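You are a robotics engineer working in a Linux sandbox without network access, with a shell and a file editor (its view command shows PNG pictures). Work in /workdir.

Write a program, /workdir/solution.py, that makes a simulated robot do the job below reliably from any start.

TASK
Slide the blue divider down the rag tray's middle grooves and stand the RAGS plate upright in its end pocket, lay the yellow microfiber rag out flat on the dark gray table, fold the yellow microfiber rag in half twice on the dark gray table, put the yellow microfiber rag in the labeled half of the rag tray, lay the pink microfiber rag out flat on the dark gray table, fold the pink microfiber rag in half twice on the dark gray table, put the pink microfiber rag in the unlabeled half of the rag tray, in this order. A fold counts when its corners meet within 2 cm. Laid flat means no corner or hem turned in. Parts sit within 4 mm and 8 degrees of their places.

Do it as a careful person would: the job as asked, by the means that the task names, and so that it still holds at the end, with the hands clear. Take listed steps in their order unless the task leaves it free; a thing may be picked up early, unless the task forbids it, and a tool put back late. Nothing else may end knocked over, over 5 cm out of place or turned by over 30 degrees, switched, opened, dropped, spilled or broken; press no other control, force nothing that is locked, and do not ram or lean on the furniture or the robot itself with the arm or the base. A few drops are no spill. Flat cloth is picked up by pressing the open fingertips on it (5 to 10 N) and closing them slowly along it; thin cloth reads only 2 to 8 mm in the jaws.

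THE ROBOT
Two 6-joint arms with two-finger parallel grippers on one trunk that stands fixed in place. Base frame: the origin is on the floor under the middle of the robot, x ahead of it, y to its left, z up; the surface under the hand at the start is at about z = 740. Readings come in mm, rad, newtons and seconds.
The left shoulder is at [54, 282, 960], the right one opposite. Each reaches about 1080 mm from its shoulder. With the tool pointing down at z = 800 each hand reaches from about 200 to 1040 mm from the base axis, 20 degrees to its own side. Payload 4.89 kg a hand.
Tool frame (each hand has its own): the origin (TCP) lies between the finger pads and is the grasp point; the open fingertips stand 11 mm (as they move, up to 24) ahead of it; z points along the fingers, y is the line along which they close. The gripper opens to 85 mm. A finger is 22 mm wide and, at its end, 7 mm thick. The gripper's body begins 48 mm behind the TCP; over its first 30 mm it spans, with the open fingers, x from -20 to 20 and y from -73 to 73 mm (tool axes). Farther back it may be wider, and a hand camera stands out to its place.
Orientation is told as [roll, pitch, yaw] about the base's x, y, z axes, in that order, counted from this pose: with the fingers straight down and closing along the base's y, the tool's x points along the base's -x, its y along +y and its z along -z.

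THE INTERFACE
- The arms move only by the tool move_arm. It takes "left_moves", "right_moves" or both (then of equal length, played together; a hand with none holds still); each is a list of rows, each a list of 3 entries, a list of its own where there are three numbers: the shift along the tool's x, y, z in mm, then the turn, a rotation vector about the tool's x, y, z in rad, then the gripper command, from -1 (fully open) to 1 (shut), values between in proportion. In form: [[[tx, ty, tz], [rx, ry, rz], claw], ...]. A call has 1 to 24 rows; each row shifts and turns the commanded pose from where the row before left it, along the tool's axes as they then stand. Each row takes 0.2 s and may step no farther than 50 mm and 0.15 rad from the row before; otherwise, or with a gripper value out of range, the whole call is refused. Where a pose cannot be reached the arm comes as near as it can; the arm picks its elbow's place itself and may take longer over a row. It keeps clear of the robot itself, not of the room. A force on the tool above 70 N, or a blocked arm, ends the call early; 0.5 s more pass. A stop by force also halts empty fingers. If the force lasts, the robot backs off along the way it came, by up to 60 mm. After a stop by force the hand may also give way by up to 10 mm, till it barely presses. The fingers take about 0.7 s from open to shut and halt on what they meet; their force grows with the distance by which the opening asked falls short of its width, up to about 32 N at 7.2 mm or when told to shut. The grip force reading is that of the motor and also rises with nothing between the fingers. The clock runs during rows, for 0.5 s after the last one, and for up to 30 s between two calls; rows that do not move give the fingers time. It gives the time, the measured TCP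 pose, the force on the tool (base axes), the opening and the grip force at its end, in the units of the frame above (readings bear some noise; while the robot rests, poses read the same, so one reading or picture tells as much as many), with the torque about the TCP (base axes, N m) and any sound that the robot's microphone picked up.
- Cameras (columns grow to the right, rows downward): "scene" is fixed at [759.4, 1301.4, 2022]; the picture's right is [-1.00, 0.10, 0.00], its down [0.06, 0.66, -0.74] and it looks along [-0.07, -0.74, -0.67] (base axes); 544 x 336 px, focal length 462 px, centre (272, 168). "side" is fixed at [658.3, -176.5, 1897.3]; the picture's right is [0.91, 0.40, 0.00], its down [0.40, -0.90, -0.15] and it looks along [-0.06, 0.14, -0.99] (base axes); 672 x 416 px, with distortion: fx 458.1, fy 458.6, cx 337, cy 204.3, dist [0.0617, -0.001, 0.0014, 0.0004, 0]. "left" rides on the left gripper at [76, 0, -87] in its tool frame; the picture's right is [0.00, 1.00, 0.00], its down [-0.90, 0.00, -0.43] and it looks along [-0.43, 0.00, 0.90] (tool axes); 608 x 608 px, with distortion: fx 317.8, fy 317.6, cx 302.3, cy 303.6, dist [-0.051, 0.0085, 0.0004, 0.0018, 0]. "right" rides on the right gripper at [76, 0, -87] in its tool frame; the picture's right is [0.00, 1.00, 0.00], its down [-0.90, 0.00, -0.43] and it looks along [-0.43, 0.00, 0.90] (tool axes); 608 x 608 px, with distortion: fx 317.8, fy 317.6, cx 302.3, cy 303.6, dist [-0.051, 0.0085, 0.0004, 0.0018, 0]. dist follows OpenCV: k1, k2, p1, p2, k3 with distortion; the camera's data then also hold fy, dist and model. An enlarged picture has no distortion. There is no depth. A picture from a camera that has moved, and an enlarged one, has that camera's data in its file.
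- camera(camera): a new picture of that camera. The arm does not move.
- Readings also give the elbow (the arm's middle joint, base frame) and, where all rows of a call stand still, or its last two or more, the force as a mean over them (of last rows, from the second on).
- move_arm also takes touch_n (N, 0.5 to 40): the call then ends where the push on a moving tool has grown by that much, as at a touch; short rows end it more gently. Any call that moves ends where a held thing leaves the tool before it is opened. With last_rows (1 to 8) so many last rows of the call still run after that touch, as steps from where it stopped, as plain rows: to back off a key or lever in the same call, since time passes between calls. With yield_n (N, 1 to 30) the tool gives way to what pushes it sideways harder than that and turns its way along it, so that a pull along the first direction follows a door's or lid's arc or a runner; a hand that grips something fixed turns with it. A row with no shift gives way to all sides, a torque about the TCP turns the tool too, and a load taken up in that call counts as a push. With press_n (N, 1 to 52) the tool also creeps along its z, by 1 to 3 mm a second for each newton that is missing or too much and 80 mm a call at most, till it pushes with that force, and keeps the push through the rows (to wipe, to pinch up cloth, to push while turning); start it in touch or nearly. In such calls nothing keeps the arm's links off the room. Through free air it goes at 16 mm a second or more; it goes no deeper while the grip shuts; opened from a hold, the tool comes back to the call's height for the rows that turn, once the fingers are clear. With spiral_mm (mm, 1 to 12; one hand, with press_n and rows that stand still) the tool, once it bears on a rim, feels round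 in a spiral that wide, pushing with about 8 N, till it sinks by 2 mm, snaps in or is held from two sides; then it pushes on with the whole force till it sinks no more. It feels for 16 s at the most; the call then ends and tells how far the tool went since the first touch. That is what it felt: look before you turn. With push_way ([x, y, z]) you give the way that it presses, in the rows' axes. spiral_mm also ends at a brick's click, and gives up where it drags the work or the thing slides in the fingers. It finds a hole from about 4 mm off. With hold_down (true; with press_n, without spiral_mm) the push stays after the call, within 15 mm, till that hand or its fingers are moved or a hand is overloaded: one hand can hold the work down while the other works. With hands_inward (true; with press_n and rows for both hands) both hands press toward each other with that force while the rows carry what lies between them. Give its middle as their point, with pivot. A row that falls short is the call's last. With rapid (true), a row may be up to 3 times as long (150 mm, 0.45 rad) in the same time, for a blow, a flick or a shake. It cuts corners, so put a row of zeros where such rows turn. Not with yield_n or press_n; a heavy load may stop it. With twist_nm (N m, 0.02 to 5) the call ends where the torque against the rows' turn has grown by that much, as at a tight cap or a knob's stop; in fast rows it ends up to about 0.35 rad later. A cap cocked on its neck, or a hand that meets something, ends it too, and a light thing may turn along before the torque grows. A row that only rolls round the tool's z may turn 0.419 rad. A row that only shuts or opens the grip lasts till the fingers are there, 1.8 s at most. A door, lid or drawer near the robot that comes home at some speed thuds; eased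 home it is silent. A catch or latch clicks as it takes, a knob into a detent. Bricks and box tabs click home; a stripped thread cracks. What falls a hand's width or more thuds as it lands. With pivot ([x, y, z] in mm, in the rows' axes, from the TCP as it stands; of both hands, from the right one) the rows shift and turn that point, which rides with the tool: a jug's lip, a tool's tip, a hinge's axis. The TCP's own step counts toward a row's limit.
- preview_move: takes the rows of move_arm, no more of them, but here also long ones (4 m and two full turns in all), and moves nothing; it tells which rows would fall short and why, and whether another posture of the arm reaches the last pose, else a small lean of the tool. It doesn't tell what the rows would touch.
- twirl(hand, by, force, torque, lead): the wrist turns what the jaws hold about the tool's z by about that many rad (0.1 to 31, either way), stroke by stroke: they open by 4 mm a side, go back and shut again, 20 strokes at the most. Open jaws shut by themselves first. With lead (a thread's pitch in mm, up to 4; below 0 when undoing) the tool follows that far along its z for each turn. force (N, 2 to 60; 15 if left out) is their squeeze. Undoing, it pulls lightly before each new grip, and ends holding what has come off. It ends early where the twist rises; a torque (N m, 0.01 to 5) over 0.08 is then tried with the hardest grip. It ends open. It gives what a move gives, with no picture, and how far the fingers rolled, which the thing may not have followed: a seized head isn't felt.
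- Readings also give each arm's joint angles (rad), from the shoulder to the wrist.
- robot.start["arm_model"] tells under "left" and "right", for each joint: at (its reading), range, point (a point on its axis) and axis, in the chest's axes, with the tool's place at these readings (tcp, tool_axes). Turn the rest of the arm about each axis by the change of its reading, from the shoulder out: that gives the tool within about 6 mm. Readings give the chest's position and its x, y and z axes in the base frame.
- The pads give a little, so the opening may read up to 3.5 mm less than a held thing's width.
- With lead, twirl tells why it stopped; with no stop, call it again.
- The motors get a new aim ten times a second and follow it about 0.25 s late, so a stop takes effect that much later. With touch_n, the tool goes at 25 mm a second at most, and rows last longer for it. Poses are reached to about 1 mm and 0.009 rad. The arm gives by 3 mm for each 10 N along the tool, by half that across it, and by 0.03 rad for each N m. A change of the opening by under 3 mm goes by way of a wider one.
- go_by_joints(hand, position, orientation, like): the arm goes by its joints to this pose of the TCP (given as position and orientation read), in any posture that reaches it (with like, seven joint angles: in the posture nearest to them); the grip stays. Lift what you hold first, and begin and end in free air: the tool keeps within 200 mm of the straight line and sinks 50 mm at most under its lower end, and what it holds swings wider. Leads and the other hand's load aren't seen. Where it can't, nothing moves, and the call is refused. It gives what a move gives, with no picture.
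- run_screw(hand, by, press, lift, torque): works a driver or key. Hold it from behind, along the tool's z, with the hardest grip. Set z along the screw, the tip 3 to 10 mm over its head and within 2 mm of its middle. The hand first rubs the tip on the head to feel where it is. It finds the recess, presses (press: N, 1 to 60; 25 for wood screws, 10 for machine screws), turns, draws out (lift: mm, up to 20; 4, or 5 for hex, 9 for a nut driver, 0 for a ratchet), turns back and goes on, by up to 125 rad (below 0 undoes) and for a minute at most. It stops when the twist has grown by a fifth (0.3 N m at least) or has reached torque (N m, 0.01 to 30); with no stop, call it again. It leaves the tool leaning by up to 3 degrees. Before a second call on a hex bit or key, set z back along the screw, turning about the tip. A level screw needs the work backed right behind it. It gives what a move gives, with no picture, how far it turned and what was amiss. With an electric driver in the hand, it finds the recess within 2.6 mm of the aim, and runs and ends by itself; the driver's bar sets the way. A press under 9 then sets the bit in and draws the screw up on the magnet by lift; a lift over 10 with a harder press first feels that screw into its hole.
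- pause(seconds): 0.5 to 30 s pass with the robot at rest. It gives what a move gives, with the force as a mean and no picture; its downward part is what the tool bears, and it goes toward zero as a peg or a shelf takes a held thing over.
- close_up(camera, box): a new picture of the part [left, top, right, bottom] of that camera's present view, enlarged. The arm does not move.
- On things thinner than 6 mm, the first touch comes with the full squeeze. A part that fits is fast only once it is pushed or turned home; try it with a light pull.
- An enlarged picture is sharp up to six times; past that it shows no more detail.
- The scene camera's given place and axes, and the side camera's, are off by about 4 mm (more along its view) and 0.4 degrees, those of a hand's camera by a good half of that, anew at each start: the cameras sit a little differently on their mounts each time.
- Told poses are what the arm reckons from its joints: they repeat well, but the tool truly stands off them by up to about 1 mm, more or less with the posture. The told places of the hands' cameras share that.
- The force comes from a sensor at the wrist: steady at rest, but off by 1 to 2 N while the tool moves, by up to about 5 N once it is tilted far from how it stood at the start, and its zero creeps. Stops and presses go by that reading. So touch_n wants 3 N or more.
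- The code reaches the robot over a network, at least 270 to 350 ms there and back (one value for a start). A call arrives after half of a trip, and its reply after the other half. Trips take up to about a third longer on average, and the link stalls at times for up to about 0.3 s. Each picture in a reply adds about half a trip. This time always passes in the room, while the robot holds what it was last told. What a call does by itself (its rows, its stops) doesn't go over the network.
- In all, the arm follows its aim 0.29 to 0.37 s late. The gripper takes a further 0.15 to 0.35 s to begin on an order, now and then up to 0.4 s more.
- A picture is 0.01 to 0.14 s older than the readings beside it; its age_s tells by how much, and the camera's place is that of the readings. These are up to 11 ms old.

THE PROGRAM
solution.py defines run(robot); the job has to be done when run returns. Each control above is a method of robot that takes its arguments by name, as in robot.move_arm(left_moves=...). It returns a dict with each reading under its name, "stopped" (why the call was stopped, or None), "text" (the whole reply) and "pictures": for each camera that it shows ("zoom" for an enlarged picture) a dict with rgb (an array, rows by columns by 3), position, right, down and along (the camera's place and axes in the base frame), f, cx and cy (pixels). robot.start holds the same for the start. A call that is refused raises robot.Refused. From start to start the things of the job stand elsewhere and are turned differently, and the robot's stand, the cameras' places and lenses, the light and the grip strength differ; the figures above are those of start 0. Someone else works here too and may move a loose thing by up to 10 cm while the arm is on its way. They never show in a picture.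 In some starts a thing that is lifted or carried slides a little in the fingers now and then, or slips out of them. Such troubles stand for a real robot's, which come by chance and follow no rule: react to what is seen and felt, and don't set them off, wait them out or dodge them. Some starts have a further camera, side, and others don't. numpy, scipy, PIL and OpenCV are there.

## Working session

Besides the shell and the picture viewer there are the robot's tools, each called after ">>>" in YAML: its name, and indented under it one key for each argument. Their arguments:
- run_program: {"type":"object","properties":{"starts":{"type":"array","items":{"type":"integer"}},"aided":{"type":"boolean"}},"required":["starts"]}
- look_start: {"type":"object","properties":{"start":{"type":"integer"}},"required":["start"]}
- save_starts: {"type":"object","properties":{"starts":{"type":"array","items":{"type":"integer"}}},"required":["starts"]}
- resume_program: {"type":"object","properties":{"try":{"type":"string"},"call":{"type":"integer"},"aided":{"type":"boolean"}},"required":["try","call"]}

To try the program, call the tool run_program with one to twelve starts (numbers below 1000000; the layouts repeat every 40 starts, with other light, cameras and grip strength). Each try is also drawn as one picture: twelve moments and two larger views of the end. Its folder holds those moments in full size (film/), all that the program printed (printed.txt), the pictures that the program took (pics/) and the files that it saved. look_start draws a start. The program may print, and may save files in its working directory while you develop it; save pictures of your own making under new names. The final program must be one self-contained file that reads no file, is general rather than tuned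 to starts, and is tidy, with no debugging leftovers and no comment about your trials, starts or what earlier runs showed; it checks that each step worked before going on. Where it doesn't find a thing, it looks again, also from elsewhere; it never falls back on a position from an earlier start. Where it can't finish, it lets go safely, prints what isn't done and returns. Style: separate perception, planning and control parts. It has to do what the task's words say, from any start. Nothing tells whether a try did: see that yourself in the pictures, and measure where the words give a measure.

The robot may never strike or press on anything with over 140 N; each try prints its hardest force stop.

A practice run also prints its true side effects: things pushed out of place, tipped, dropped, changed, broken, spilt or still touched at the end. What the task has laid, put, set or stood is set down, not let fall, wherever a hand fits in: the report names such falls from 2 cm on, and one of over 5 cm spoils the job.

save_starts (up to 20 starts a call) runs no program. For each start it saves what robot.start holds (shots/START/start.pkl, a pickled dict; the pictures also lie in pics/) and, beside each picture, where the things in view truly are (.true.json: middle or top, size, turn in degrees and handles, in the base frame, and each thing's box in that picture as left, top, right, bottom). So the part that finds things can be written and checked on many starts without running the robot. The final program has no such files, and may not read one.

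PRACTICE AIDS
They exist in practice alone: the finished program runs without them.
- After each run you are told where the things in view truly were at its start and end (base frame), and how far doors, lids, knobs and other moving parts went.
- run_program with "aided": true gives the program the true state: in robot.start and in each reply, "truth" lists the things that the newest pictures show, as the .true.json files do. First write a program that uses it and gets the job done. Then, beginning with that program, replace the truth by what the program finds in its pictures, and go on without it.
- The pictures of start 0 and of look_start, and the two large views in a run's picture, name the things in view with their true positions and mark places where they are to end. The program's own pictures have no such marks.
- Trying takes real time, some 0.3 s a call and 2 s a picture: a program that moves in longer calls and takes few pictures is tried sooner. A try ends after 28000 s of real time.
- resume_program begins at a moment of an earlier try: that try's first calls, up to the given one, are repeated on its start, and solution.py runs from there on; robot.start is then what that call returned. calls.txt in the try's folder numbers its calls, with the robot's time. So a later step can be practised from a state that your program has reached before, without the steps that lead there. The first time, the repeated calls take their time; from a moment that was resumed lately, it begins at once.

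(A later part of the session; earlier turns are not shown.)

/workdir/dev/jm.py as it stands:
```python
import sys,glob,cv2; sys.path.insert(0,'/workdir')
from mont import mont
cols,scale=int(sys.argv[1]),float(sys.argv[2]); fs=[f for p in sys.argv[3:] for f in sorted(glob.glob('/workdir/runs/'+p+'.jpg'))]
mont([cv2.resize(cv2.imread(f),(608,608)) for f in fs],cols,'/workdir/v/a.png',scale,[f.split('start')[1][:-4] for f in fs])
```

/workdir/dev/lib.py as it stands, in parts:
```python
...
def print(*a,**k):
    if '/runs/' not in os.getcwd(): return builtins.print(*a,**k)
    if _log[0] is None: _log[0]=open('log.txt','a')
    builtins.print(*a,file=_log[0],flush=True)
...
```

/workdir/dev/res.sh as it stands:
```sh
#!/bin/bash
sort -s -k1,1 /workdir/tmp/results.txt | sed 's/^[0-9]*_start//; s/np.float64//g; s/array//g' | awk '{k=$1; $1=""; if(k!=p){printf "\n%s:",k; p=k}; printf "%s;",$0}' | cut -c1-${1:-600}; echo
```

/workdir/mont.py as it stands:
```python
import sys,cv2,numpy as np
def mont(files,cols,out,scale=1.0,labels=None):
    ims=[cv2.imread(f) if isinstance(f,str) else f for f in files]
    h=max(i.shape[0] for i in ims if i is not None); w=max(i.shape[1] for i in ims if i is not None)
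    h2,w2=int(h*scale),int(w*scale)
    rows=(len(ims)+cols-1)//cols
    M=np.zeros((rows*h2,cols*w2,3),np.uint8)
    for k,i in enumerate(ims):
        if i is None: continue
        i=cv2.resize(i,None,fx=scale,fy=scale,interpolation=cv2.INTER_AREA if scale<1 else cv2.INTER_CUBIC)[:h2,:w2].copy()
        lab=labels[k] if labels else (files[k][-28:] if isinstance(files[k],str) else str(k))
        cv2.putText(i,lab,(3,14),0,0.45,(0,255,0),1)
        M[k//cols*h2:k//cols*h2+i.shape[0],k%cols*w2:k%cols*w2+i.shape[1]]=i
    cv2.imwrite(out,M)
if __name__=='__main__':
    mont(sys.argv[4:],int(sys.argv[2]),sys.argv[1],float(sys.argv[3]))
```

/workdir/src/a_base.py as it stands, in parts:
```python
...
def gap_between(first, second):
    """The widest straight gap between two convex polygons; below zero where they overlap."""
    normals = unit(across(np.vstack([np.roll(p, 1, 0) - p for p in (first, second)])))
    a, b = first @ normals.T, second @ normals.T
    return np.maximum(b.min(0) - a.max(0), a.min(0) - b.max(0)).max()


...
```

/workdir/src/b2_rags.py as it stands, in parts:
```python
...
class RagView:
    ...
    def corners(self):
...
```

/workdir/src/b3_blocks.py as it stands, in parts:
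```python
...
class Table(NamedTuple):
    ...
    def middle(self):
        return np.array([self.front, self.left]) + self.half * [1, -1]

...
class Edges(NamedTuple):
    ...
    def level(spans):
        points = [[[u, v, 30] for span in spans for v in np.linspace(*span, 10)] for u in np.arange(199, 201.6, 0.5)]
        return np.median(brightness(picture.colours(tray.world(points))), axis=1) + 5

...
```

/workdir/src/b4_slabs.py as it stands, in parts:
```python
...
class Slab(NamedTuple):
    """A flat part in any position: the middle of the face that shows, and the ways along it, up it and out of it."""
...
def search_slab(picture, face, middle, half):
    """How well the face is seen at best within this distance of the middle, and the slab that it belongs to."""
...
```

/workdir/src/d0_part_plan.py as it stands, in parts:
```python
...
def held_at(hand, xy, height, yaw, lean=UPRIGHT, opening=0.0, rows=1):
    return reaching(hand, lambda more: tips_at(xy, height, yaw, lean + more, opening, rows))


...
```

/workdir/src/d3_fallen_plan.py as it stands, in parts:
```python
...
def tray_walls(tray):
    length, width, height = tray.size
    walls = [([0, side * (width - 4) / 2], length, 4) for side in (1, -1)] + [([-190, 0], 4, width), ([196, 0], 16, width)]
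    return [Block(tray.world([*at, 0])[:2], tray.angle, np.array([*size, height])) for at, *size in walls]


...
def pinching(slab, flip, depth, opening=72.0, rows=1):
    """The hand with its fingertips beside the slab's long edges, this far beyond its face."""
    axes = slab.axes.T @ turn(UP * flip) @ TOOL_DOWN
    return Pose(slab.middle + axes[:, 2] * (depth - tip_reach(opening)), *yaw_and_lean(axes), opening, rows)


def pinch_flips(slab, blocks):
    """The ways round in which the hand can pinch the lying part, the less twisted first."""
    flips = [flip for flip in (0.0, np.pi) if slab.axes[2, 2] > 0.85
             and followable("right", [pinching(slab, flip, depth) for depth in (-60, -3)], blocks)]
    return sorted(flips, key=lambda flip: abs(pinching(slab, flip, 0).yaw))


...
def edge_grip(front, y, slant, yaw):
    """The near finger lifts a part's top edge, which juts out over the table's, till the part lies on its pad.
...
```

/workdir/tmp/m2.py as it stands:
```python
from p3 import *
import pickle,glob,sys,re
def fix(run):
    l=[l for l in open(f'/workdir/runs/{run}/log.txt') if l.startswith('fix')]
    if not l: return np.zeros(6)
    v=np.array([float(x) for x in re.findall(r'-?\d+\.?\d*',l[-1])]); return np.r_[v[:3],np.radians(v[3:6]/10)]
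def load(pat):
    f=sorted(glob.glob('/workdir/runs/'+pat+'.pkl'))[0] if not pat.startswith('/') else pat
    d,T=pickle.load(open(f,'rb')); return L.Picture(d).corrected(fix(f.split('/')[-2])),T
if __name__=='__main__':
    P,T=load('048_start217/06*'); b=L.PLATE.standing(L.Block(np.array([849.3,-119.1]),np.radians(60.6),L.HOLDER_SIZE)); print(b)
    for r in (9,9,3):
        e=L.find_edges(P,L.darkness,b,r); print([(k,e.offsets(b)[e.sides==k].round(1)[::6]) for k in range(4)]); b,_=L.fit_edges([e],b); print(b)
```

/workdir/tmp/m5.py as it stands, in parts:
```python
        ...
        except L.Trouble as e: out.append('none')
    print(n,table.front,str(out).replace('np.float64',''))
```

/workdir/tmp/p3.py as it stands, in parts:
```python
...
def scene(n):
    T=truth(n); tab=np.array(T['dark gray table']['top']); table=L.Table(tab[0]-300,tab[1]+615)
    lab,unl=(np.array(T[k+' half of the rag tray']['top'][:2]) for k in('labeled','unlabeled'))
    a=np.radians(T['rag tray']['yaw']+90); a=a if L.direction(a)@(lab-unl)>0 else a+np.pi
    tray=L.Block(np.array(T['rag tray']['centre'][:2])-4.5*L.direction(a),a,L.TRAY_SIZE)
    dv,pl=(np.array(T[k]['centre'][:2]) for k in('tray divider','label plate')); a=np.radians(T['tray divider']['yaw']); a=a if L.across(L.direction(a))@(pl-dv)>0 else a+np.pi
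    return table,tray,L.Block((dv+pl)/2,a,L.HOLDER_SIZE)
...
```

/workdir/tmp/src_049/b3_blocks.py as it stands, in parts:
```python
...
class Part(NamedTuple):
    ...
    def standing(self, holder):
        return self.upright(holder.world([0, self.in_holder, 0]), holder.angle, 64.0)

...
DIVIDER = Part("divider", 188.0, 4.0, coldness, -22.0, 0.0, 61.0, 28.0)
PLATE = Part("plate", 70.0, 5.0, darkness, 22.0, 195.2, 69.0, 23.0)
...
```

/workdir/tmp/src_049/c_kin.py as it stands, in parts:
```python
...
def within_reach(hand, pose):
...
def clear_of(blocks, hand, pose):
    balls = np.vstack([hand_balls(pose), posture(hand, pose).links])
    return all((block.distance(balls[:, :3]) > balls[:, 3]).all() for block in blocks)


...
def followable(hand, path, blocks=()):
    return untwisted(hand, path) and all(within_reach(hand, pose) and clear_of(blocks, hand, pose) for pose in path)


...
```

>>> run_program:
  starts: [240,241,242,243,244,245,246,247]
  aided: true

```text
start 240: the program ran to its end; ended at 563 s after 241 calls; force stops 0; side effects: none; picture: runs/050_start240/film.png
truly, at the start (base frame, mm): rag tray middle [617.0, -273.0, 765.0], turned -9.0 degrees; tray divider middle [838.0, 7.0, 775.0], turned -99.0 degrees; label plate middle [794.0, 13.0, 775.0], turned -99.0 degrees; yellow microfiber rag middle [556.0, 321.0, 761.0], its own corners [[596.0, 382.0, 741.0], [510.0, 313.0, 748.0], [464.0, 215.0, 741.0], [642.0, 342.0, 744.0]], 31% lying open; dark gray table top [700.0, -5.0, 740.0], turned -90.0 degrees; labeled half of the rag tray top [602.0, -363.0, 743.0], turned -9.0 degrees; pink microfiber rag middle [807.0, 263.0, 764.0], its own corners [[825.0, 380.0, 741.0], [810.0, 277.0, 741.0], [911.0, 203.0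, 761.0], [759.0, 257.0, 741.0]], 27% lying open; unlabeled half of the rag tray top [634.0, -174.0, 743.0], turned -9.0 degrees; divider holder middle [816.0, 10.0, 754.0], turned -99.0 degrees
truly, at the end (base frame, mm): rag tray middle [617.0, -273.0, 765.0], turned -9.0 degrees; tray divider middle [618.0, -268.0, 773.0], turned 171.0 degrees; label plate middle [571.0, -655.0, 742.0], turned 2.0 degrees; yellow microfiber rag middle [556.0, 321.0, 761.0], its own corners [[596.0, 382.0, 741.0], [510.0, 313.0, 748.0], [464.0, 215.0, 741.0], [642.0, 342.0, 744.0]], 31% lying open; dark gray table top [700.0, -5.0, 740.0], turned -90.0 degrees; labeled half of the rag tray top [602.0, -363.0, 743.0], turned -9.0 degrees; pink microfiber rag middle [807.0, 263.0, 764.0], its own corners [[825.0, 380.0, 741.0], [810.0, 277.0, 741.0], [911.0, 203.0, 761.0], [759.0, 257.0, 741.0]], 27% lying open; unlabeled half of the rag tray top [634.0, -174.0, 743.0], turned -9.0 degrees

start 241: the program ran to its end; ended at 487 s after 206 calls; force stops 0; side effects: rag divider on the floor; picture: runs/050_start241/film.png
truly, at the start (base frame, mm): rag tray middle [753.0, -412.0, 765.0], turned -83.0 degrees; tray divider middle [877.0, -129.0, 775.0], turned -71.0 degrees; label plate middle [836.0, -143.0, 775.0], turned -71.0 degrees; yellow microfiber rag middle [533.0, 157.0, 759.0], its own corners [[533.0, 233.0, 741.0], [498.0, 135.0, 743.0], [546.0, 9.0, 741.0], [589.0, 225.0, 743.0]], 30% lying open; dark gray table top [700.0, -105.0, 740.0], turned -90.0 degrees; labeled half of the rag tray top [662.0, -423.0, 743.0], turned -83.0 degrees; pink microfiber rag middle [757.0, 266.0, 761.0], its own corners [[822.0, 342.0, 741.0],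 [768.0, 272.0, 741.0], [840.0, 173.0, 741.0], [665.0, 192.0, 745.0]], 26% lying open; unlabeled half of the rag tray top [853.0, -400.0, 743.0], turned -83.0 degrees; divider holder middle [857.0, -136.0, 754.0], turned -71.0 degrees
truly, at the end (base frame, mm): rag tray middle [753.0, -412.0, 765.0], turned -83.0 degrees; tray divider middle [275.0, -1.0, 7.0], turned -76.0 degrees; label plate middle [836.0, -143.0, 775.0], turned -71.0 degrees; yellow microfiber rag middle [533.0, 157.0, 759.0], its own corners [[533.0, 233.0, 741.0], [498.0, 135.0, 743.0], [546.0, 9.0, 741.0], [589.0, 225.0, 743.0]], 30% lying open; dark gray table top [700.0, -105.0, 740.0], turned -90.0 degrees; labeled half of the rag tray top [662.0, -423.0, 743.0], turned -83.0 degrees; pink microfiber rag middle [757.0, 266.0, 761.0], its own corners [[822.0, 342.0, 741.0], [768.0, 272.0, 741.0], [840.0, 173.0, 741.0], [665.0, 192.0, 745.0]], 26% lying open; unlabeled half of the rag tray top [853.0, -400.0, 743.0], turned -83.0 degrees

start 242: the program ran to its end; ended at 645 s after 282 calls; force stops 0; side effects: none; picture: runs/050_start242/film.png
truly, at the start (base frame, mm): rag tray middle [715.0, -385.0, 765.0], turned -33.0 degrees; tray divider middle [869.0, -21.0, 775.0], turned -83.0 degrees; label plate middle [825.0, -26.0, 775.0], turned -83.0 degrees; yellow microfiber rag middle [539.0, 327.0, 760.0], its own corners [[536.0, 416.0, 741.0], [493.0, 324.0, 741.0], [516.0, 176.0, 741.0], [589.0, 387.0, 742.0]], 30% lying open; dark gray table top [700.0, -5.0, 740.0], turned -90.0 degrees; labeled half of the rag tray top [665.0, -462.0, 743.0], turned -33.0 degrees; pink microfiber rag middle [835.0, 343.0, 762.0], its own corners [[784.0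, 451.0, 741.0], [821.0, 342.0, 741.0], [956.0, 310.0, 745.0], [775.0, 317.0, 741.0]], 24% lying open; unlabeled half of the rag tray top [769.0, -300.0, 743.0], turned -33.0 degrees; divider holder middle [847.0, -24.0, 754.0], turned -83.0 degrees
truly, at the end (base frame, mm): rag tray middle [715.0, -385.0, 765.0], turned -33.0 degrees; tray divider middle [717.0, -381.0, 773.0], turned 148.0 degrees; label plate middle [628.0, -508.0, 746.0], turned -33.0 degrees; yellow microfiber rag middle [539.0, 327.0, 760.0], its own corners [[536.0, 416.0, 741.0], [493.0, 324.0, 741.0], [516.0, 176.0, 741.0], [589.0, 387.0, 742.0]], 30% lying open; dark gray table top [700.0, -5.0, 740.0], turned -90.0 degrees; labeled half of the rag tray top [665.0, -462.0, 743.0], turned -33.0 degrees; pink microfiber rag middle [835.0, 343.0, 762.0], its own corners [[784.0, 451.0, 741.0], [821.0, 342.0, 741.0], [956.0, 310.0, 745.0], [775.0, 317.0, 741.0]], 24% lying open; unlabeled half of the rag tray top [769.0, -300.0, 743.0], turned -33.0 degrees

start 243: the program ran to its end; ended at 489 s after 205 calls; force stops 1, the hardest at 90 N; side effects: none; picture: runs/050_start243/film.png
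truly, at the start (base frame, mm): rag tray middle [766.0, -413.0, 765.0], turned 83.0 degrees; tray divider middle [908.0, -7.0, 775.0], turned -86.0 degrees; label plate middle [864.0, -10.0, 775.0], turned -86.0 degrees; yellow microfiber rag middle [617.0, 240.0, 758.0], its own corners [[654.0, 318.0, 741.0], [562.0, 261.0, 741.0], [574.0, 95.0, 741.0], [688.0, 288.0, 741.0]], 31% lying open; dark gray table top [800.0, -55.0, 740.0], turned -90.0 degrees; labeled half of the rag tray top [856.0, -424.0, 743.0], turned 83.0 degrees; pink microfiber rag middle [847.0, 234.0, 764.0], its own corners [[825.0, 339.0, 741.0], [861.0, 236.0, 741.0], [950.0, 196.0, 741.0], [761.0, 220.0, 741.0]], 23% lying open; unlabeled half of the rag tray top [666.0, -400.0, 743.0], turned 83.0 degrees
truly, at the end (base frame, mm): rag tray middle [768.0, -416.0, 765.0], turned 83.0 degrees; tray divider middle [764.0, -416.0, 773.0], turned -97.0 degrees; label plate middle [958.0, -440.0, 781.0], turned 83.0 degrees; yellow microfiber rag middle [617.0, 240.0, 758.0], its own corners [[654.0, 318.0, 741.0], [562.0, 261.0, 741.0], [574.0, 95.0, 741.0], [688.0, 288.0, 741.0]], 31% lying open; dark gray table top [800.0, -55.0, 740.0], turned -90.0 degrees; labeled half of the rag tray top [859.0, -427.0, 743.0], turned 83.0 degrees; pink microfiber rag middle [848.0, 235.0, 764.0], its own corners [[825.0, 339.0, 741.0], [861.0, 236.0, 741.0], [952.0, 199.0, 741.0], [761.0, 219.0, 741.0]], 23% lying open; unlabeled half of the rag tray top [668.0, -404.0, 743.0], turned 83.0 degrees

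start 244: the program ran to its end; ended at 216 s after 94 calls; force stops 1, the hardest at 80 N; side effects: none; picture: runs/050_start244/film.png
truly, at the start (base frame, mm): rag tray middle [746.0, -334.0, 765.0], turned 108.0 degrees; tray divider middle [850.0, -38.0, 775.0], turned -55.0 degrees; label plate middle [814.0, -63.0, 775.0], turned -55.0 degrees; yellow microfiber rag middle [589.0, 303.0, 757.0], its own corners [[563.0, 397.0, 741.0], [544.0, 294.0, 741.0], [637.0, 156.0, 741.0], [626.0, 370.0, 743.0]], 33% lying open; dark gray table top [750.0, -5.0, 740.0], turned -90.0 degrees; labeled half of the rag tray top [833.0, -306.0, 743.0], turned 108.0 degrees; pink microfiber rag middle [841.0, 272.0, 763.0], its own corners [[866.0, 374.0, 741.0], [850.0, 279.0, 741.0], [960.0, 200.0, 741.0], [782.0, 244.0, 741.0]], 29% lying open; unlabeled half of the rag tray top [651.0, -366.0, 743.0], turned 108.0 degrees; divider holder middle [832.0, -50.0, 754.0], turned -55.0 degrees
truly, at the end (base frame, mm): rag tray middle [746.0, -334.0, 765.0], turned 108.0 degrees; tray divider middle [853.0, -57.0, 770.0], turned -61.0 degrees; label plate middle [815.0, -62.0, 775.0], turned -55.0 degrees; yellow microfiber rag middle [589.0, 303.0, 757.0], its own corners [[563.0, 397.0, 741.0], [544.0, 294.0, 741.0], [637.0, 156.0, 741.0], [626.0, 370.0, 743.0]], 33% lying open; dark gray table top [750.0, -5.0, 740.0], turned -90.0 degrees; labeled half of the rag tray top [833.0, -306.0, 743.0], turned 108.0 degrees; pink microfiber rag middle [841.0, 272.0, 763.0], its own corners [[866.0, 374.0, 741.0], [850.0, 279.0, 741.0], [960.0, 200.0, 741.0], [782.0, 244.0, 741.0]], 29% lying open; unlabeled half of the rag tray top [651.0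, -366.0, 743.0], turned 108.0 degrees

start 245: the program ran to its end; ended at 946 s after 409 calls; force stops 0; side effects: none; picture: runs/050_start245/film.png
truly, at the start (base frame, mm): rag tray middle [577.0, -434.0, 765.0], turned -10.0 degrees; tray divider middle [821.0, -219.0, 775.0], turned -91.0 degrees; label plate middle [777.0, -218.0, 775.0], turned -91.0 degrees; yellow microfiber rag middle [505.0, 171.0, 756.0], its own corners [[546.0, 241.0, 741.0], [463.0, 176.0, 763.0], [439.0, 50.0, 743.0], [585.0, 207.0, 742.0]], 29% lying open; dark gray table top [700.0, -155.0, 740.0], turned -90.0 degrees; labeled half of the rag tray top [561.0, -524.0, 743.0], turned -10.0 degrees; pink microfiber rag middle [788.0, 116.0, 763.0], its own corners [[846.0, 201.0, 741.0], [790.0, 142.0, 741.0], [868.0, 10.0, 754.0], [723.0, 134.0, 741.0]], 30% lying open; unlabeled half of the rag tray top [594.0, -335.0, 743.0], turned -10.0 degrees; divider holder middle [799.0, -219.0, 754.0], turned -91.0 degrees
truly, at the end (base frame, mm): rag tray middle [577.0, -434.0, 765.0], turned -10.0 degrees; tray divider middle [578.0, -430.0, 773.0], turned -10.0 degrees; label plate middle [634.0, -387.0, 746.0], turned -45.0 degrees; yellow microfiber rag middle [505.0, 171.0, 756.0], its own corners [[546.0, 241.0, 741.0], [463.0, 176.0, 763.0], [439.0, 50.0, 742.0], [585.0, 207.0, 742.0]], 29% lying open; dark gray table top [700.0, -155.0, 740.0], turned -90.0 degrees; labeled half of the rag tray top [561.0, -524.0, 743.0], turned -10.0 degrees; pink microfiber rag middle [788.0, 116.0, 763.0], its own corners [[846.0, 201.0, 741.0], [790.0, 142.0, 741.0], [868.0, 10.0, 754.0], [723.0, 134.0, 741.0]], 30% lying open; unlabeled half of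 the rag tray top [594.0, -335.0, 743.0], turned -10.0 degrees

start 246: the program ran to its end; ended at 391 s after 167 calls; force stops 0; side effects: rag divider on the floor; picture: runs/050_start246/film.png
truly, at the start (base frame, mm): rag tray middle [792.0, -442.0, 765.0], turned -18.0 degrees; tray divider middle [850.0, -96.0, 775.0], turned -122.0 degrees; label plate middle [813.0, -73.0, 775.0], turned -122.0 degrees; yellow microfiber rag middle [725.0, 274.0, 767.0], its own corners [[769.0, 344.0, 741.0], [685.0, 264.0, 746.0], [668.0, 153.0, 741.0], [768.0, 310.0, 741.0]], 26% lying open; dark gray table top [850.0, -55.0, 740.0], turned -90.0 degrees; labeled half of the rag tray top [764.0, -529.0, 743.0], turned -18.0 degrees; pink microfiber rag middle [923.0, 236.0, 764.0], its own corners [[948.0, 333.0, 741.0], [936.0, 232.0, 741.0], [1002.0, 152.0, 741.0], [837.0, 180.0, 743.0]], 23% lying open; unlabeled half of the rag tray top [822.0, -346.0, 743.0], turned -18.0 degrees
truly, at the end (base frame, mm): rag tray middle [792.0, -442.0, 765.0], turned -18.0 degrees; tray divider middle [361.0, 229.0, 5.0], turned 167.0 degrees; label plate middle [813.0, -73.0, 775.0], turned -122.0 degrees; yellow microfiber rag middle [725.0, 274.0, 767.0], its own corners [[769.0, 344.0, 741.0], [685.0, 264.0, 746.0], [668.0, 153.0, 741.0], [768.0, 310.0, 741.0]], 26% lying open; dark gray table top [850.0, -55.0, 740.0], turned -90.0 degrees; labeled half of the rag tray top [764.0, -529.0, 743.0], turned -18.0 degrees; pink microfiber rag middle [923.0, 236.0, 764.0], its own corners [[948.0, 333.0, 741.0], [936.0, 232.0, 741.0], [1002.0, 152.0, 741.0], [837.0, 180.0, 743.0]], 23% lying open; unlabeled half of the rag tray top [822.0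, -346.0, 743.0], turned -18.0 degrees

start 247: the program ran to its end; ended at 223 s after 92 calls; force stops 0; side effects: none; picture: runs/050_start247/film.png
truly, at the start (base frame, mm): rag tray middle [670.0, -326.0, 765.0], turned -56.0 degrees; tray divider middle [763.0, -8.0, 775.0], turned -95.0 degrees; label plate middle [720.0, -4.0, 775.0], turned -95.0 degrees; yellow microfiber rag middle [534.0, 355.0, 759.0], its own corners [[542.0, 440.0, 741.0], [491.0, 356.0, 741.0], [503.0, 211.0, 741.0], [614.0, 416.0, 743.0]], 32% lying open; dark gray table top [650.0, 45.0, 740.0], turned -90.0 degrees; labeled half of the rag tray top [594.0, -377.0, 743.0], turned -56.0 degrees; pink microfiber rag middle [739.0, 392.0, 760.0], its own corners [[748.0, 521.0, 741.0], [730.0, 417.0, 741.0], [839.0, 326.0, 767.0], [669.0, 376.0, 741.0]], 28% lying open; unlabeled half of the rag tray top [753.0, -270.0, 743.0], turned -56.0 degrees; divider holder middle [741.0, -6.0, 754.0], turned -95.0 degrees
truly, at the end (base frame, mm): rag tray middle [670.0, -326.0, 765.0], turned -56.0 degrees; tray divider middle [757.0, -79.0, 770.0], turned -137.0 degrees; label plate middle [719.0, -4.0, 775.0], turned -95.0 degrees; yellow microfiber rag middle [534.0, 355.0, 759.0], its own corners [[542.0, 440.0, 741.0], [491.0, 356.0, 741.0], [503.0, 211.0, 741.0], [614.0, 416.0, 743.0]], 32% lying open; dark gray table top [650.0, 45.0, 740.0], turned -90.0 degrees; labeled half of the rag tray top [594.0, -377.0, 743.0], turned -56.0 degrees; pink microfiber rag middle [739.0, 392.0, 760.0], its own corners [[748.0, 521.0, 741.0], [730.0, 417.0, 741.0], [839.0, 326.0, 767.0], [669.0, 376.0, 741.0]], 28% lying open; unlabeled half of the rag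 tray top [753.0, -270.0, 743.0], turned -56.0 degrees
```

```bash
cd /workdir; bash dev/res.sh 1300
```

```text
240: RETRY install test drop 0.35; divider seen None; pinch 2.4 [ 0. 0. 10.]; anew 0.3 [ 0.7 -0. 24.4]; divider short -0.1; divider seen (([-0.1, 0.3]), (-0.1)); FITTED divider 209; RETRY install test drop 1.03; plate seen (([-1.3, 5.8]), (-0.1)); pinch -2.6 [-1. 1. 10.]; RETRY install stopped in row 4 (right hand): the held thing left the tool; the commanded pose is now the measured one; plate seen None; pinch -4.7 [-1. 2. 10.]; RETRY install stopped in row 3 (right hand): the held thing left the tool; the commanded pose is now the measured one; plate seen None; pinch -2.2 [-1. 1. 10.]; RETRY install stopped in row 4 (right hand): the held thing left the tool; the commanded pose is now the measured one; plate seen (([0.6, 6.1]), (0.0)); pinch -7.3 [-1. 2. 10.]; RETRY install the plate has slipped out of the fingers; plate seen None; RETRY install the plate is not in its holder; plate seen None; RETRY install the plate is not in its holder; TROUBLE the plate is not in its holder;
241: RETRY install test drop 0.6; divider seen None; pinch 7.4 [-3. 1. 9.]; RETRY install stopped in row 9 (right hand): the held thing left the tool; the commanded pose is now the measured one; divider seen None; RETRY install the divider is not in its holder; divider seen None; RETRY install the divider is not in its holder; divider seen None; RETRY install the divider is not in its holder; divider seen None; RETRY install the divider is not in its holder; divider seen None; RETRY install the divider is not in its holder; TROUBLE the divider is not in its holder;
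242: RETRY install test drop 0.85; divider seen None; pinch 8.5 [ 2. 0. 10.]; anew 1.6 [ 2. -0.4 23.9]; divider short 0.1; divider seen (([0.3, 0. ]), (0.4)); FITTED divider 154; RETRY install test drop 0.95; plate seen (([-2.3, 0.8]), (-15.6)); RETRY install the plate is not in its holder; plate seen (([-3.2, 0.9]), (-14.5)); RETRY install the plate is not in its holder; plate seen (([-3.7, 1.4]), (-3.7)); RETRY install the plate is not in its holder; plate seen (([-3.8, 0.9]), (-14.4)); RETRY install the fingers miss the plate; plate seen (([-3.7, 0.8]), (-13.4)); RETRY install the plate is not in its holder; plate seen (([-3.1, 1. ]), (-13.8)); RETRY install the plate is not in its holder; TROUBLE the plate is not in its holder;
243: RETRY install test drop 1.03; divider seen (([-3.5, -7.7]), (5.5)); RETRY install stopped in row 7 (right hand): the force on the tool passed its limit at 90 N (the readings are from after the stop); the commanded pose is now the measured one; divider seen None; RETRY install no clear way for the arms; divider seen None; RETRY install no clear way for the arms; divider seen None; RETRY install stopped in row 6 (right hand): the held thing left the tool; the commanded pose is now the measured one; divider seen (([ -4.4, -12.2]), (7.7)); anew -2.8 [-1.5 0.1 24.6]; divider short 0.6; divider seen (([0.7, 1. ]), (0.3)); FITTED divider 252; RETRY install test drop 0.05; plate seen None; pinch 4.0 [-0. 0. 10.]; RETRY install stopped in row 3 (right hand): the held thing left the tool; the commanded pose is now the measured one; RETRY install the plate has slipped out of the fingers; plate seen None; pinch 4.9 [-1. -0. 10.]; anew -2.0 [-0.6 0.1 29. ]; righted [-0.4 -0.2 -0.8]; plate short 4.3; plate seen (([2.7, 0.6]), (-0.3)); FITTED plate 485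;
244: RETRY install test drop 0.2; divider seen None; RETRY install stopped in row 2 (right hand): the force on the tool passed its limit at 80 N (the readings are from after the stop); the commanded pose is now the measured one; divider seen None; RETRY install there is no room to take hold of the fallen divider; divider seen None; RETRY install there is no room to take hold of the fallen divider; divider seen None; RETRY install there is no room to take hold of the fallen divider; divider seen None; RETRY install there is no room to take hold of the fallen divider; divider seen None; RETRY install there is no room to take hold of the fallen divider; TROUBLE there is no room to take hold of the fallen divider;
245: RETRY install test drop 0.95; divider seen (([ -0.5, -27.5]), (-12.1)); pinch 7.7 [ 2. 1. 10.]; RETRY install stopped in row 1 (right hand): the held thing left the tool; the commanded pose is now the measured one; divider seen None; pinch 0.0 [ 0. 0. 10.]; RETRY install the divider has slipped out of the fingers; divider seen None; pinch -0.0 [ 0. 0. 10.]; RETRY install stopped in row 5 (right hand): the held thing left the tool; the commanded pose is now the measured one; RETRY install the divider has slipped out of the fingers; divider seen None; pinch 1.2 [ 0. 0. 10.]; anew 1.8 [ 2.6 0.7 24.4]; divider short 42.9; RETRY install the divider catches on an edge; anew 0.7 [ 1.4 0.1 24.3]; divider short 0.3; divider seen (([-0.9, 0.8]), (-0.0)); FITTED divider 415; RETRY install test drop 0.6; plate seen None; RETRY install the plate is not in its holder; plate seen None; RETRY install the fingers miss the plate; plate seen None; RETRY install the plate is not in its holder; plate seen None; RETRY install the fingers miss the plate; plate seen None; RETRY install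 the fingers miss the plate; plate seen None; RETRY install the fingers miss the plate; TROUBLE the fingers miss the plate;
246: RETRY install test drop 0.05; divider seen None; RETRY install the fallen divider can't be freed; divider seen None; pinch 2.4 [ 0. 0. 10.]; RETRY install stopped in row 3 (right hand): the held thing left the tool; the commanded pose is now the measured one; RETRY install the divider has slipped out of the fingers; divider seen None; pinch 2.5 [ 0. 0. 10.]; RETRY install stopped in row 21 (right hand): the held thing left the tool; the commanded pose is now the measured one; RETRY install the divider has slipped out of the fingers; divider seen None; RETRY install the divider is not in its holder; TROUBLE the divider is not in its holder;
247: RETRY install test drop 0.35; divider seen None; RETRY install there is no room to take hold of the fallen divider; divider seen None; RETRY install there is no room to take hold of the fallen divider; divider seen None; RETRY install there is no room to take hold of the fallen divider; divider seen None; RETRY install there is no room to take hold of the fallen divider; divider seen None; RETRY install there is no room to take hold of the fallen divider; divider seen None; RETRY install there is no room to take hold of the fallen divider; TROUBLE there is no room to take hold of the fallen divider;
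```

```bash
cd /workdir; cat > tmp/m6.py <<'E'
import sys,re,glob,pickle,numpy as np
for n in sys.argv[2:]:
    d=f'/workdir/runs/{sys.argv[1]}_start{n}/'; print('==',n); out=[]; on=False
    for l in open(d+'log.txt'):
        m=re.match(r'TOP \d+ (\d+_(search|close|edge|edged)_(\w+))',l)
        if m:
            T=pickle.load(open(d+m[1]+'.pkl','rb'))[1]; t=T.get('label plate' if m[3]=='plate' else 'tray divider')
            out.append(f"\n{m[1][:8]} T{np.array(t['centre']).astype(int).tolist()}{np.array(t['foot_top_z']).astype(int)-740}".replace(' ','') if m[2]!='search' else '')
            last=m[2]
        elif l.startswith('slab'): out.append((' '+l[5:].strip() if last=='close' else ' s'+l.split()[1]))
        elif l.startswith('pinched'): out.append(' '+l.strip())
        elif 'left the tool' in l and l.startswith('[') or 'its limit' in l and l.startswith('['): out.append(' !'+re.sub(r'l \[.*?w\S+ ','',l.split('stopped')[0]))
        elif 'slipped' in l: out.append(' SLIP')
    print(re.sub(' +',' ',''.join(out))[:int(__import__('os').environ.get('N',1100))])
E
python3 tmp/m6.py 050 240 241 243 245 246; N=420 python3 tmp/m6.py 050 242 244 247; grep -n "must(\|move(\|self.lower\|arms.go" solution.py | sed -n '/take_lying/,$p' | head -1; grep -n "def take_lying" solution.py
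```

```text
== 240
 s1.0
06_closeT[746,-55,775][-171] 1.0 [746.2 -54.8 775.7] [ 2.7 -2.4 9.3] s0.99
08_closeT[745,-53,764][049] 1.0 [745.5 -53.5 765. ] [1.8 1.3 9.8] s0.98
10_closeT[691,38,742][04] 1.0 [691.2 38. 742.8] [ 0.1 0. 10. ] pinched 58.0
11_edge_T[409,0,742][04]
12_edgedT[429,1,759][-138] s0.96
20_closeT[571,-554,742][05] 0.98 [ 571.4 -553.5 744.1] [-0.8 1.4 9.9] pinched 0.0 ![269.4 #117] take_lying:1772 n=8 r [570, -551, 773] F[-0.1, -0.4, 0.0] w0.3 s0.96
23_closeT[572,-580,742][05] 0.98 [ 571.8 -580.2 743.4] [-0.6 1.7 9.8] pinched 0.0 ![304.4 #134] take_lying:1772 n=8 r [571, -577, 773] F[0.1, -0.1, 0.5] w0.0 s0.95
26_closeT[571,-607,742][05] 0.98 [ 571.2 -606.7 744.1] [-0.7 1.3 9.9] pinched 0.0 ![343.4 #151] take_lying:1772 n=8 r [569, -604, 774] F[0.5, -0.3, 0.4] w0.0 s0.95 s0.93 s0.66 s0.61 s0.77
33_closeT[570,-633,742][05] 0.98 [ 570.3 -633.5 743.7] [-0.6 2.4 9.7] pinched 0.0 SLIP s0.66 s0.93 s0.66 s0.61 s0.88 s0.61 s0.66 s0.66 s0.93 s0.65 s0.61 s0.85 s0.61 s0.64
== 241
 s1.0
06_closeT[802,-257,774][069] 1.0 [ 802. -256.9 773.2] [ 3. -1.2 9.5] pinched 58.0
07_edge_T[409,3,742][04]
08_edgedT[433,3,756][-133] ![111.7 #55] take_lying:1782 n=9 r [397, 0, 869] F[0.0, -1.4, 0.8] w0.0 heard: thud s0.54 s0.5 s0.5 s0.5 s0.5 s0.5 s0.75 s0.5 s0.5 s0.5 s0.5 s0.5 s0.5 s0.53 s0.5 s0.5 s0.5 s0.5 s0.5 s0.5 s0.45 s0.5 s0.5 s0.5 s0.5 s0.5 s0.5 s0.75 s0.5 s0.5 s0.5 s0.5 s0.5 s0.5 s0.62
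== 243
 ![42.2 #25] rub:1507 n=2 r [836, -32, 794] F[1.8, -0.7, -2.7] w84.2 s0.5 s0.76 ![93.4 #48] look_from:1493 n=7 r [720, -397, 760] F[0.6, 0.7, 6.2] w85.1 s0.79 s0.87 s0.15 s0.79
17_closeT[762,-412,795][4107] 0.99 [ 763.6 -413.3 794.2] [ 2.6 -9.7 -0.2] ![173.7 #75] grip:1719 n=6 r [765, -421, 884] F[-0.3, -0.2, -0.5] w0.0 s0.82
21_closeT[762,-406,796][4109] 1.0 [ 763.1 -407.6 795.6] [-2.8 9.6 -0.2] s0.93
30_closeT[857,126,742][05] 0.98 [858. 125.2 746.4] [-0.2 0. 10. ] s0.97
32_closeT[784,127,742][05] 0.98 [785.6 126.6 745.3] [-0. 0.2 10. ] pinched 58.1 ![335.3 #143] lower:1788 n=3 r [510, 0, 780] F[-0.3, -0.5, -0.3] w11.2 SLIP s0.58 s0.67 s0.68 s0.88
38_closeT[524,3,742][05] 0.96 [525.4 3.7 745.6] [-0.7 -0.2 10. ] pinched 58.1
39_edge_T[510,0,742][05]
40_edgedT[525,1,761][-142]
== 245
 s0.99
06_closeT[583,-413,769][455] 0.98 [ 582.9 -413.3 767. ] [-2.3 -0.6 9.7] pinched 58.1
07_edge_T[409,-81,742][04]
08_edgedT[446,-80,745][010] ![110.6 #55] take_lying:1782 n=9 r [397, -80, 784] F[-0.4, -1.3, -0.1] w0.0 s1.0
11_closeT[446,-80,742][04] 0.99 [446.1 -79.4 741.9] [-0.2 -0.3 10. ] pinched 58.1
12_edge_T[409,-80,742][04]
13_edgedT[442,-80,742][04] SLIP s0.25 s0.97
17_closeT[442,-80,742][04] 0.99 [442.2 -79.7 741.8] [-0.2 -0.3 10. ] pinched 57.2 ![243.2 #109] take_lying:1774 n=24 r [439, -79, 885] F[-0.1, 0.0, 0.1] w25.7 heard: thud SLIP s0.07 s0.85
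21_closeT[439,-78,742][04] 1.0 [439.3 -77.2 742. ] [ 0.1 0.1 10. ] pinched 57.5
22_edge_T[407,-81,742][04]
23_edgedT[431,-81,758][036] s0.97
34_closeT[634,-387,746][49] 0.79 [ 634.1 -387.2 752.5] [ 0.2 -3.3 9.5] s0.97
36_closeT[634,-387,746][49] 0.74 [ 634. -387.2 752.8] [ 0.2 -3.6 9.3] s0.97
38_closeT[634,-387,746][49] 0.74 [ 634. -387.4 753. ] [ 0.1 -3.5 9.4] s0.61 s0.75
41_closeT[634,-387,746][49] 0.72 [ 634.1 -387.4 752.9] [ 0.3 -3.5 9.3] s0.52 s0.95
44_closeT[634,-387,746][49] 0.72 [ 634. -387.5 752.5] [ 0.1 -3.5 9.4] s0
== 246
 s0.98
06_closeT[887,-131,742][04] 0.94 [ 887.9 -131.6 741.1] [ 0.2 0.5 10. ] s1.0
08_closeT[925,-131,742][04] 1.0 [ 924.8 -130.2 742.8] [-0.1 -0.1 10. ] s1.0
10_closeT[892,-149,742][04] 0.99 [ 891.5 -148.4 742.6] [-0.1 -0.3 10. ] s1.0
12_closeT[928,-150,742][04] 1.0 [ 927.6 -149.1 742.7] [ 0.1 0.1 10. ] s1.0
15_closeT[910,-118,742][04] 1.0 [ 909.8 -116.8 743. ] [ 0.2 0. 10. ] s1.0
17_closeT[909,-156,742][04] 1.0 [ 909.2 -155.2 742.7] [ 0.1 0.1 10. ] pinched 58.1 ![201.0 #95] lower:1788 n=3 r [558, 1, 812] F[-0.8, -0.1, 1.9] w10.1 heard: thud SLIP s0.5 s0.66 s0.5 s0.7 s0.5 s0.5 s0.95
26_closeT[563,0,742][04] 0.99 [562.6 0.5 742.3] [-0.3 -0.1 10. ] pinched 58.1 ![300.5 #131] take_lying:1774 n=24 r [560, 0, 885] F[0.2, -0.2, 0.2] w22.0 heard: thud, thud, thud SLIP s0.5 s0.5 s0.5 s0.5 s0.5 s0.5 s0.59
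== 242
 s1.0
06_closeT[747,-331,769][454] 0.98 [ 746.7 -330.3 766.5] [2.4 0.3 9.7] pinched 58.1
07_edge_T[410,0,742][04]
08_edgedT[429,1,758][-137] s0.57 s0.94
17_closeT[628,-508,746][49] 0.52 [ 628.2 -506.7 760.6] [3. 1.6 9.4] s0.66 s0.6 s0.97
21_closeT[628,-508,746][49] 0.59 [ 606.2 -551.9 758.6] [-9.5 -2.3 2.3] s0.62 s0.65 s0.66 s0.94
33_closeT[628,-508,746][49] 0.54 [ 628.3 -506.8 761.3] [3.2 1.7 9.3] s0.66 s0.63 s0.97

== 244
 s0.76
06_closeT[825,-73,797][2886] 0.75 [823.1 -98.4 760.2] [ 0. -10. 0.5] s0.78
08_closeT[825,-73,797][2886] 0.79 [845.2 -96.5 769.5] [-1.8 -9.7 1.9] s0.68 s0.67 s0.75 s0.68 s0.76
14_closeT[825,-73,797][2886] 0.81 [ 856.8 -114.5 713.2] [1.2 9.9 0.5] ![115.5 #53] grip:1711 n=2 r [861, -108, 792] F[-1.4, 1.5, 6.6] w24.9 s0.99
17_closeT[853,-57,770][2832] 1.0 [853.5 -57.3 769.9] [ 0.1 0.4 10. ] s0.99
20_closeT[853,-57
== 247
 s0.98
06_closeT[757,-79,770][2832] 0.86 [757.9 -79.7 770.2] [ 0.1 0.1 10. ] s0.83
09_closeT[757,-79,770][2832] 0.73 [757.6 -80.4 772.4] [-0.5 -0.4 10. ] s0.99
11_closeT[757,-79,770][2832] 0.86 [757.8 -80. 770.7] [ 0.2 0.1 10. ] s0.68 s0.99
15_closeT[757,-79,770][2832] 0.86 [757.5 -80.3 770.6] [ 0.2 0.1 10. ] s0.83
18_closeT[757,-79,770][2832] 0.74 [757.3 -79.9 771.7] [-0.6 0.8 10. ] s0.99
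20_closeT[757,-79,770][2832
1758:    def take_lying(self, slab, flip):
```

```bash
cd /workdir; python3 dev/jm.py 4 0.5 '050_start242/17*' '050_start247/06*' '050_start244/06*' '050_start243/17*' '050_start241/07*' '050_start241/08*' '050_start245/34*' '050_start244/17*'
```

```text
(no output)
```

View /workdir/v/a.png

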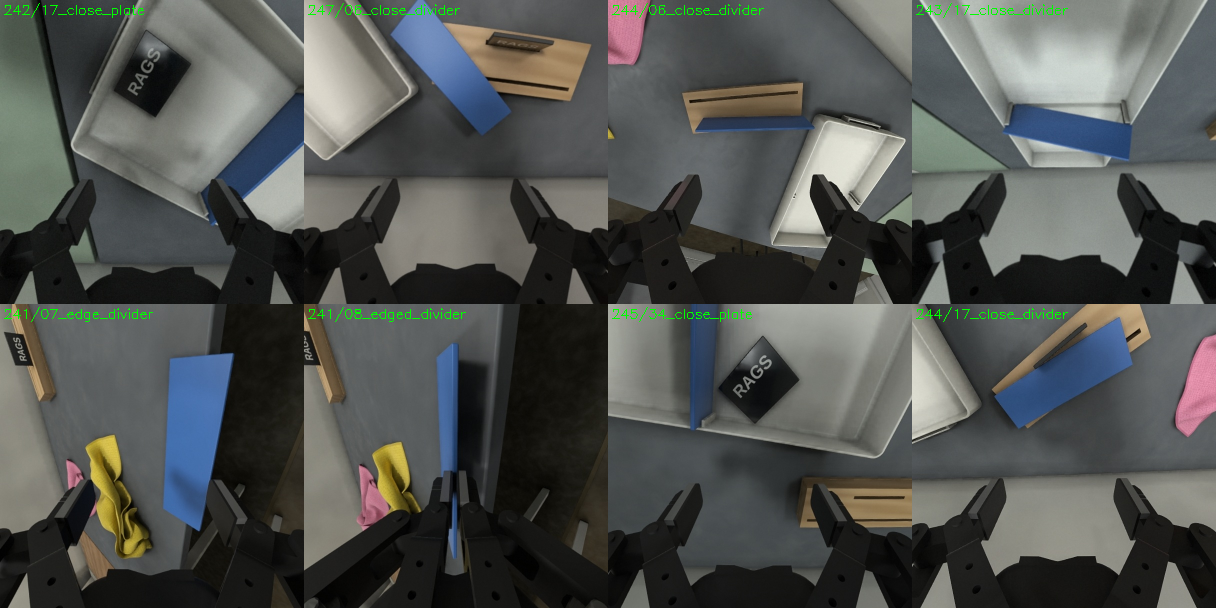

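```bash
cd /workdir/tmp; cat > m7.py <<'E'
from m2 import *
table,tray,holder=scene(7); P,T=load('050_start247/06*'); s,slab=L.search_slab(P,L.DIVIDER.face,np.array([757,-79]),238); print(slab)
blocks=[*L.tray_walls(tray),holder,L.PLATE.standing(holder),table.wall]
for flip in (0,np.pi):
    p=L.pinching(slab,flip,-3); print(round(p.yaw,2),L.within_reach('right',p),[L.clear_of([b],'right',p) for b in blocks])
g=L.Slab.level([600,-60],6,slab.angle); print(L.pinch_flips(g,blocks),[round(L.gap_between(g.corners(L.DIVIDER)[:,:2],b.outline)) for b in blocks])
for yaw in (0,1.57):
  p=L.held_at('right',slab.middle[:2],38,yaw); print([L.clear_of([b],'right',p) for b in blocks])
for front in (350,400,450,550):
    print(front,[(y,max([s for s in np.arange(.5,1.55,.05) for yaw in (1.57,-1.57) if L.followable('right',L.edge_grip(front,y,s,yaw))],default=0).__round__(2)) for y in (-200,-100,0,100,200)].__repr__().replace('np.float64',''))
E
python3 m7.py
```

```text
Slab(middle=array([757.86, -79.74, 770.24]), axes=array([[ 0.73,  0.68,  0.01],
       [-0.68,  0.73,  0.01],
       [-0.  , -0.01,  1.  ]]))
0.75 True [True, True, True, True, True, False, True]
-2.39 True [True, True, True, True, True, False, True]
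[0.0, 3.141592653589793] [310, 118, 147, 202, 14, 27, 272]
[True, True, True, True, True, True, True]
[True, True, True, True, True, True, True]
350 [(-200, 0), (-100, (0.75)), (0, (0.8)), (100, (0.85)), (200, (0.85))]
400 [(-200, (0.7)), (-100, (0.75)), (0, (0.8)), (100, (0.8)), (200, (0.85))]
450 [(-200, (0.7)), (-100, (0.75)), (0, (0.75)), (100, (0.8)), (200, (0.85))]
550 [(-200, (1.5)), (-100, (1.5)), (0, (1.5)), (100, (1.5)), (200, (1.5))]
```

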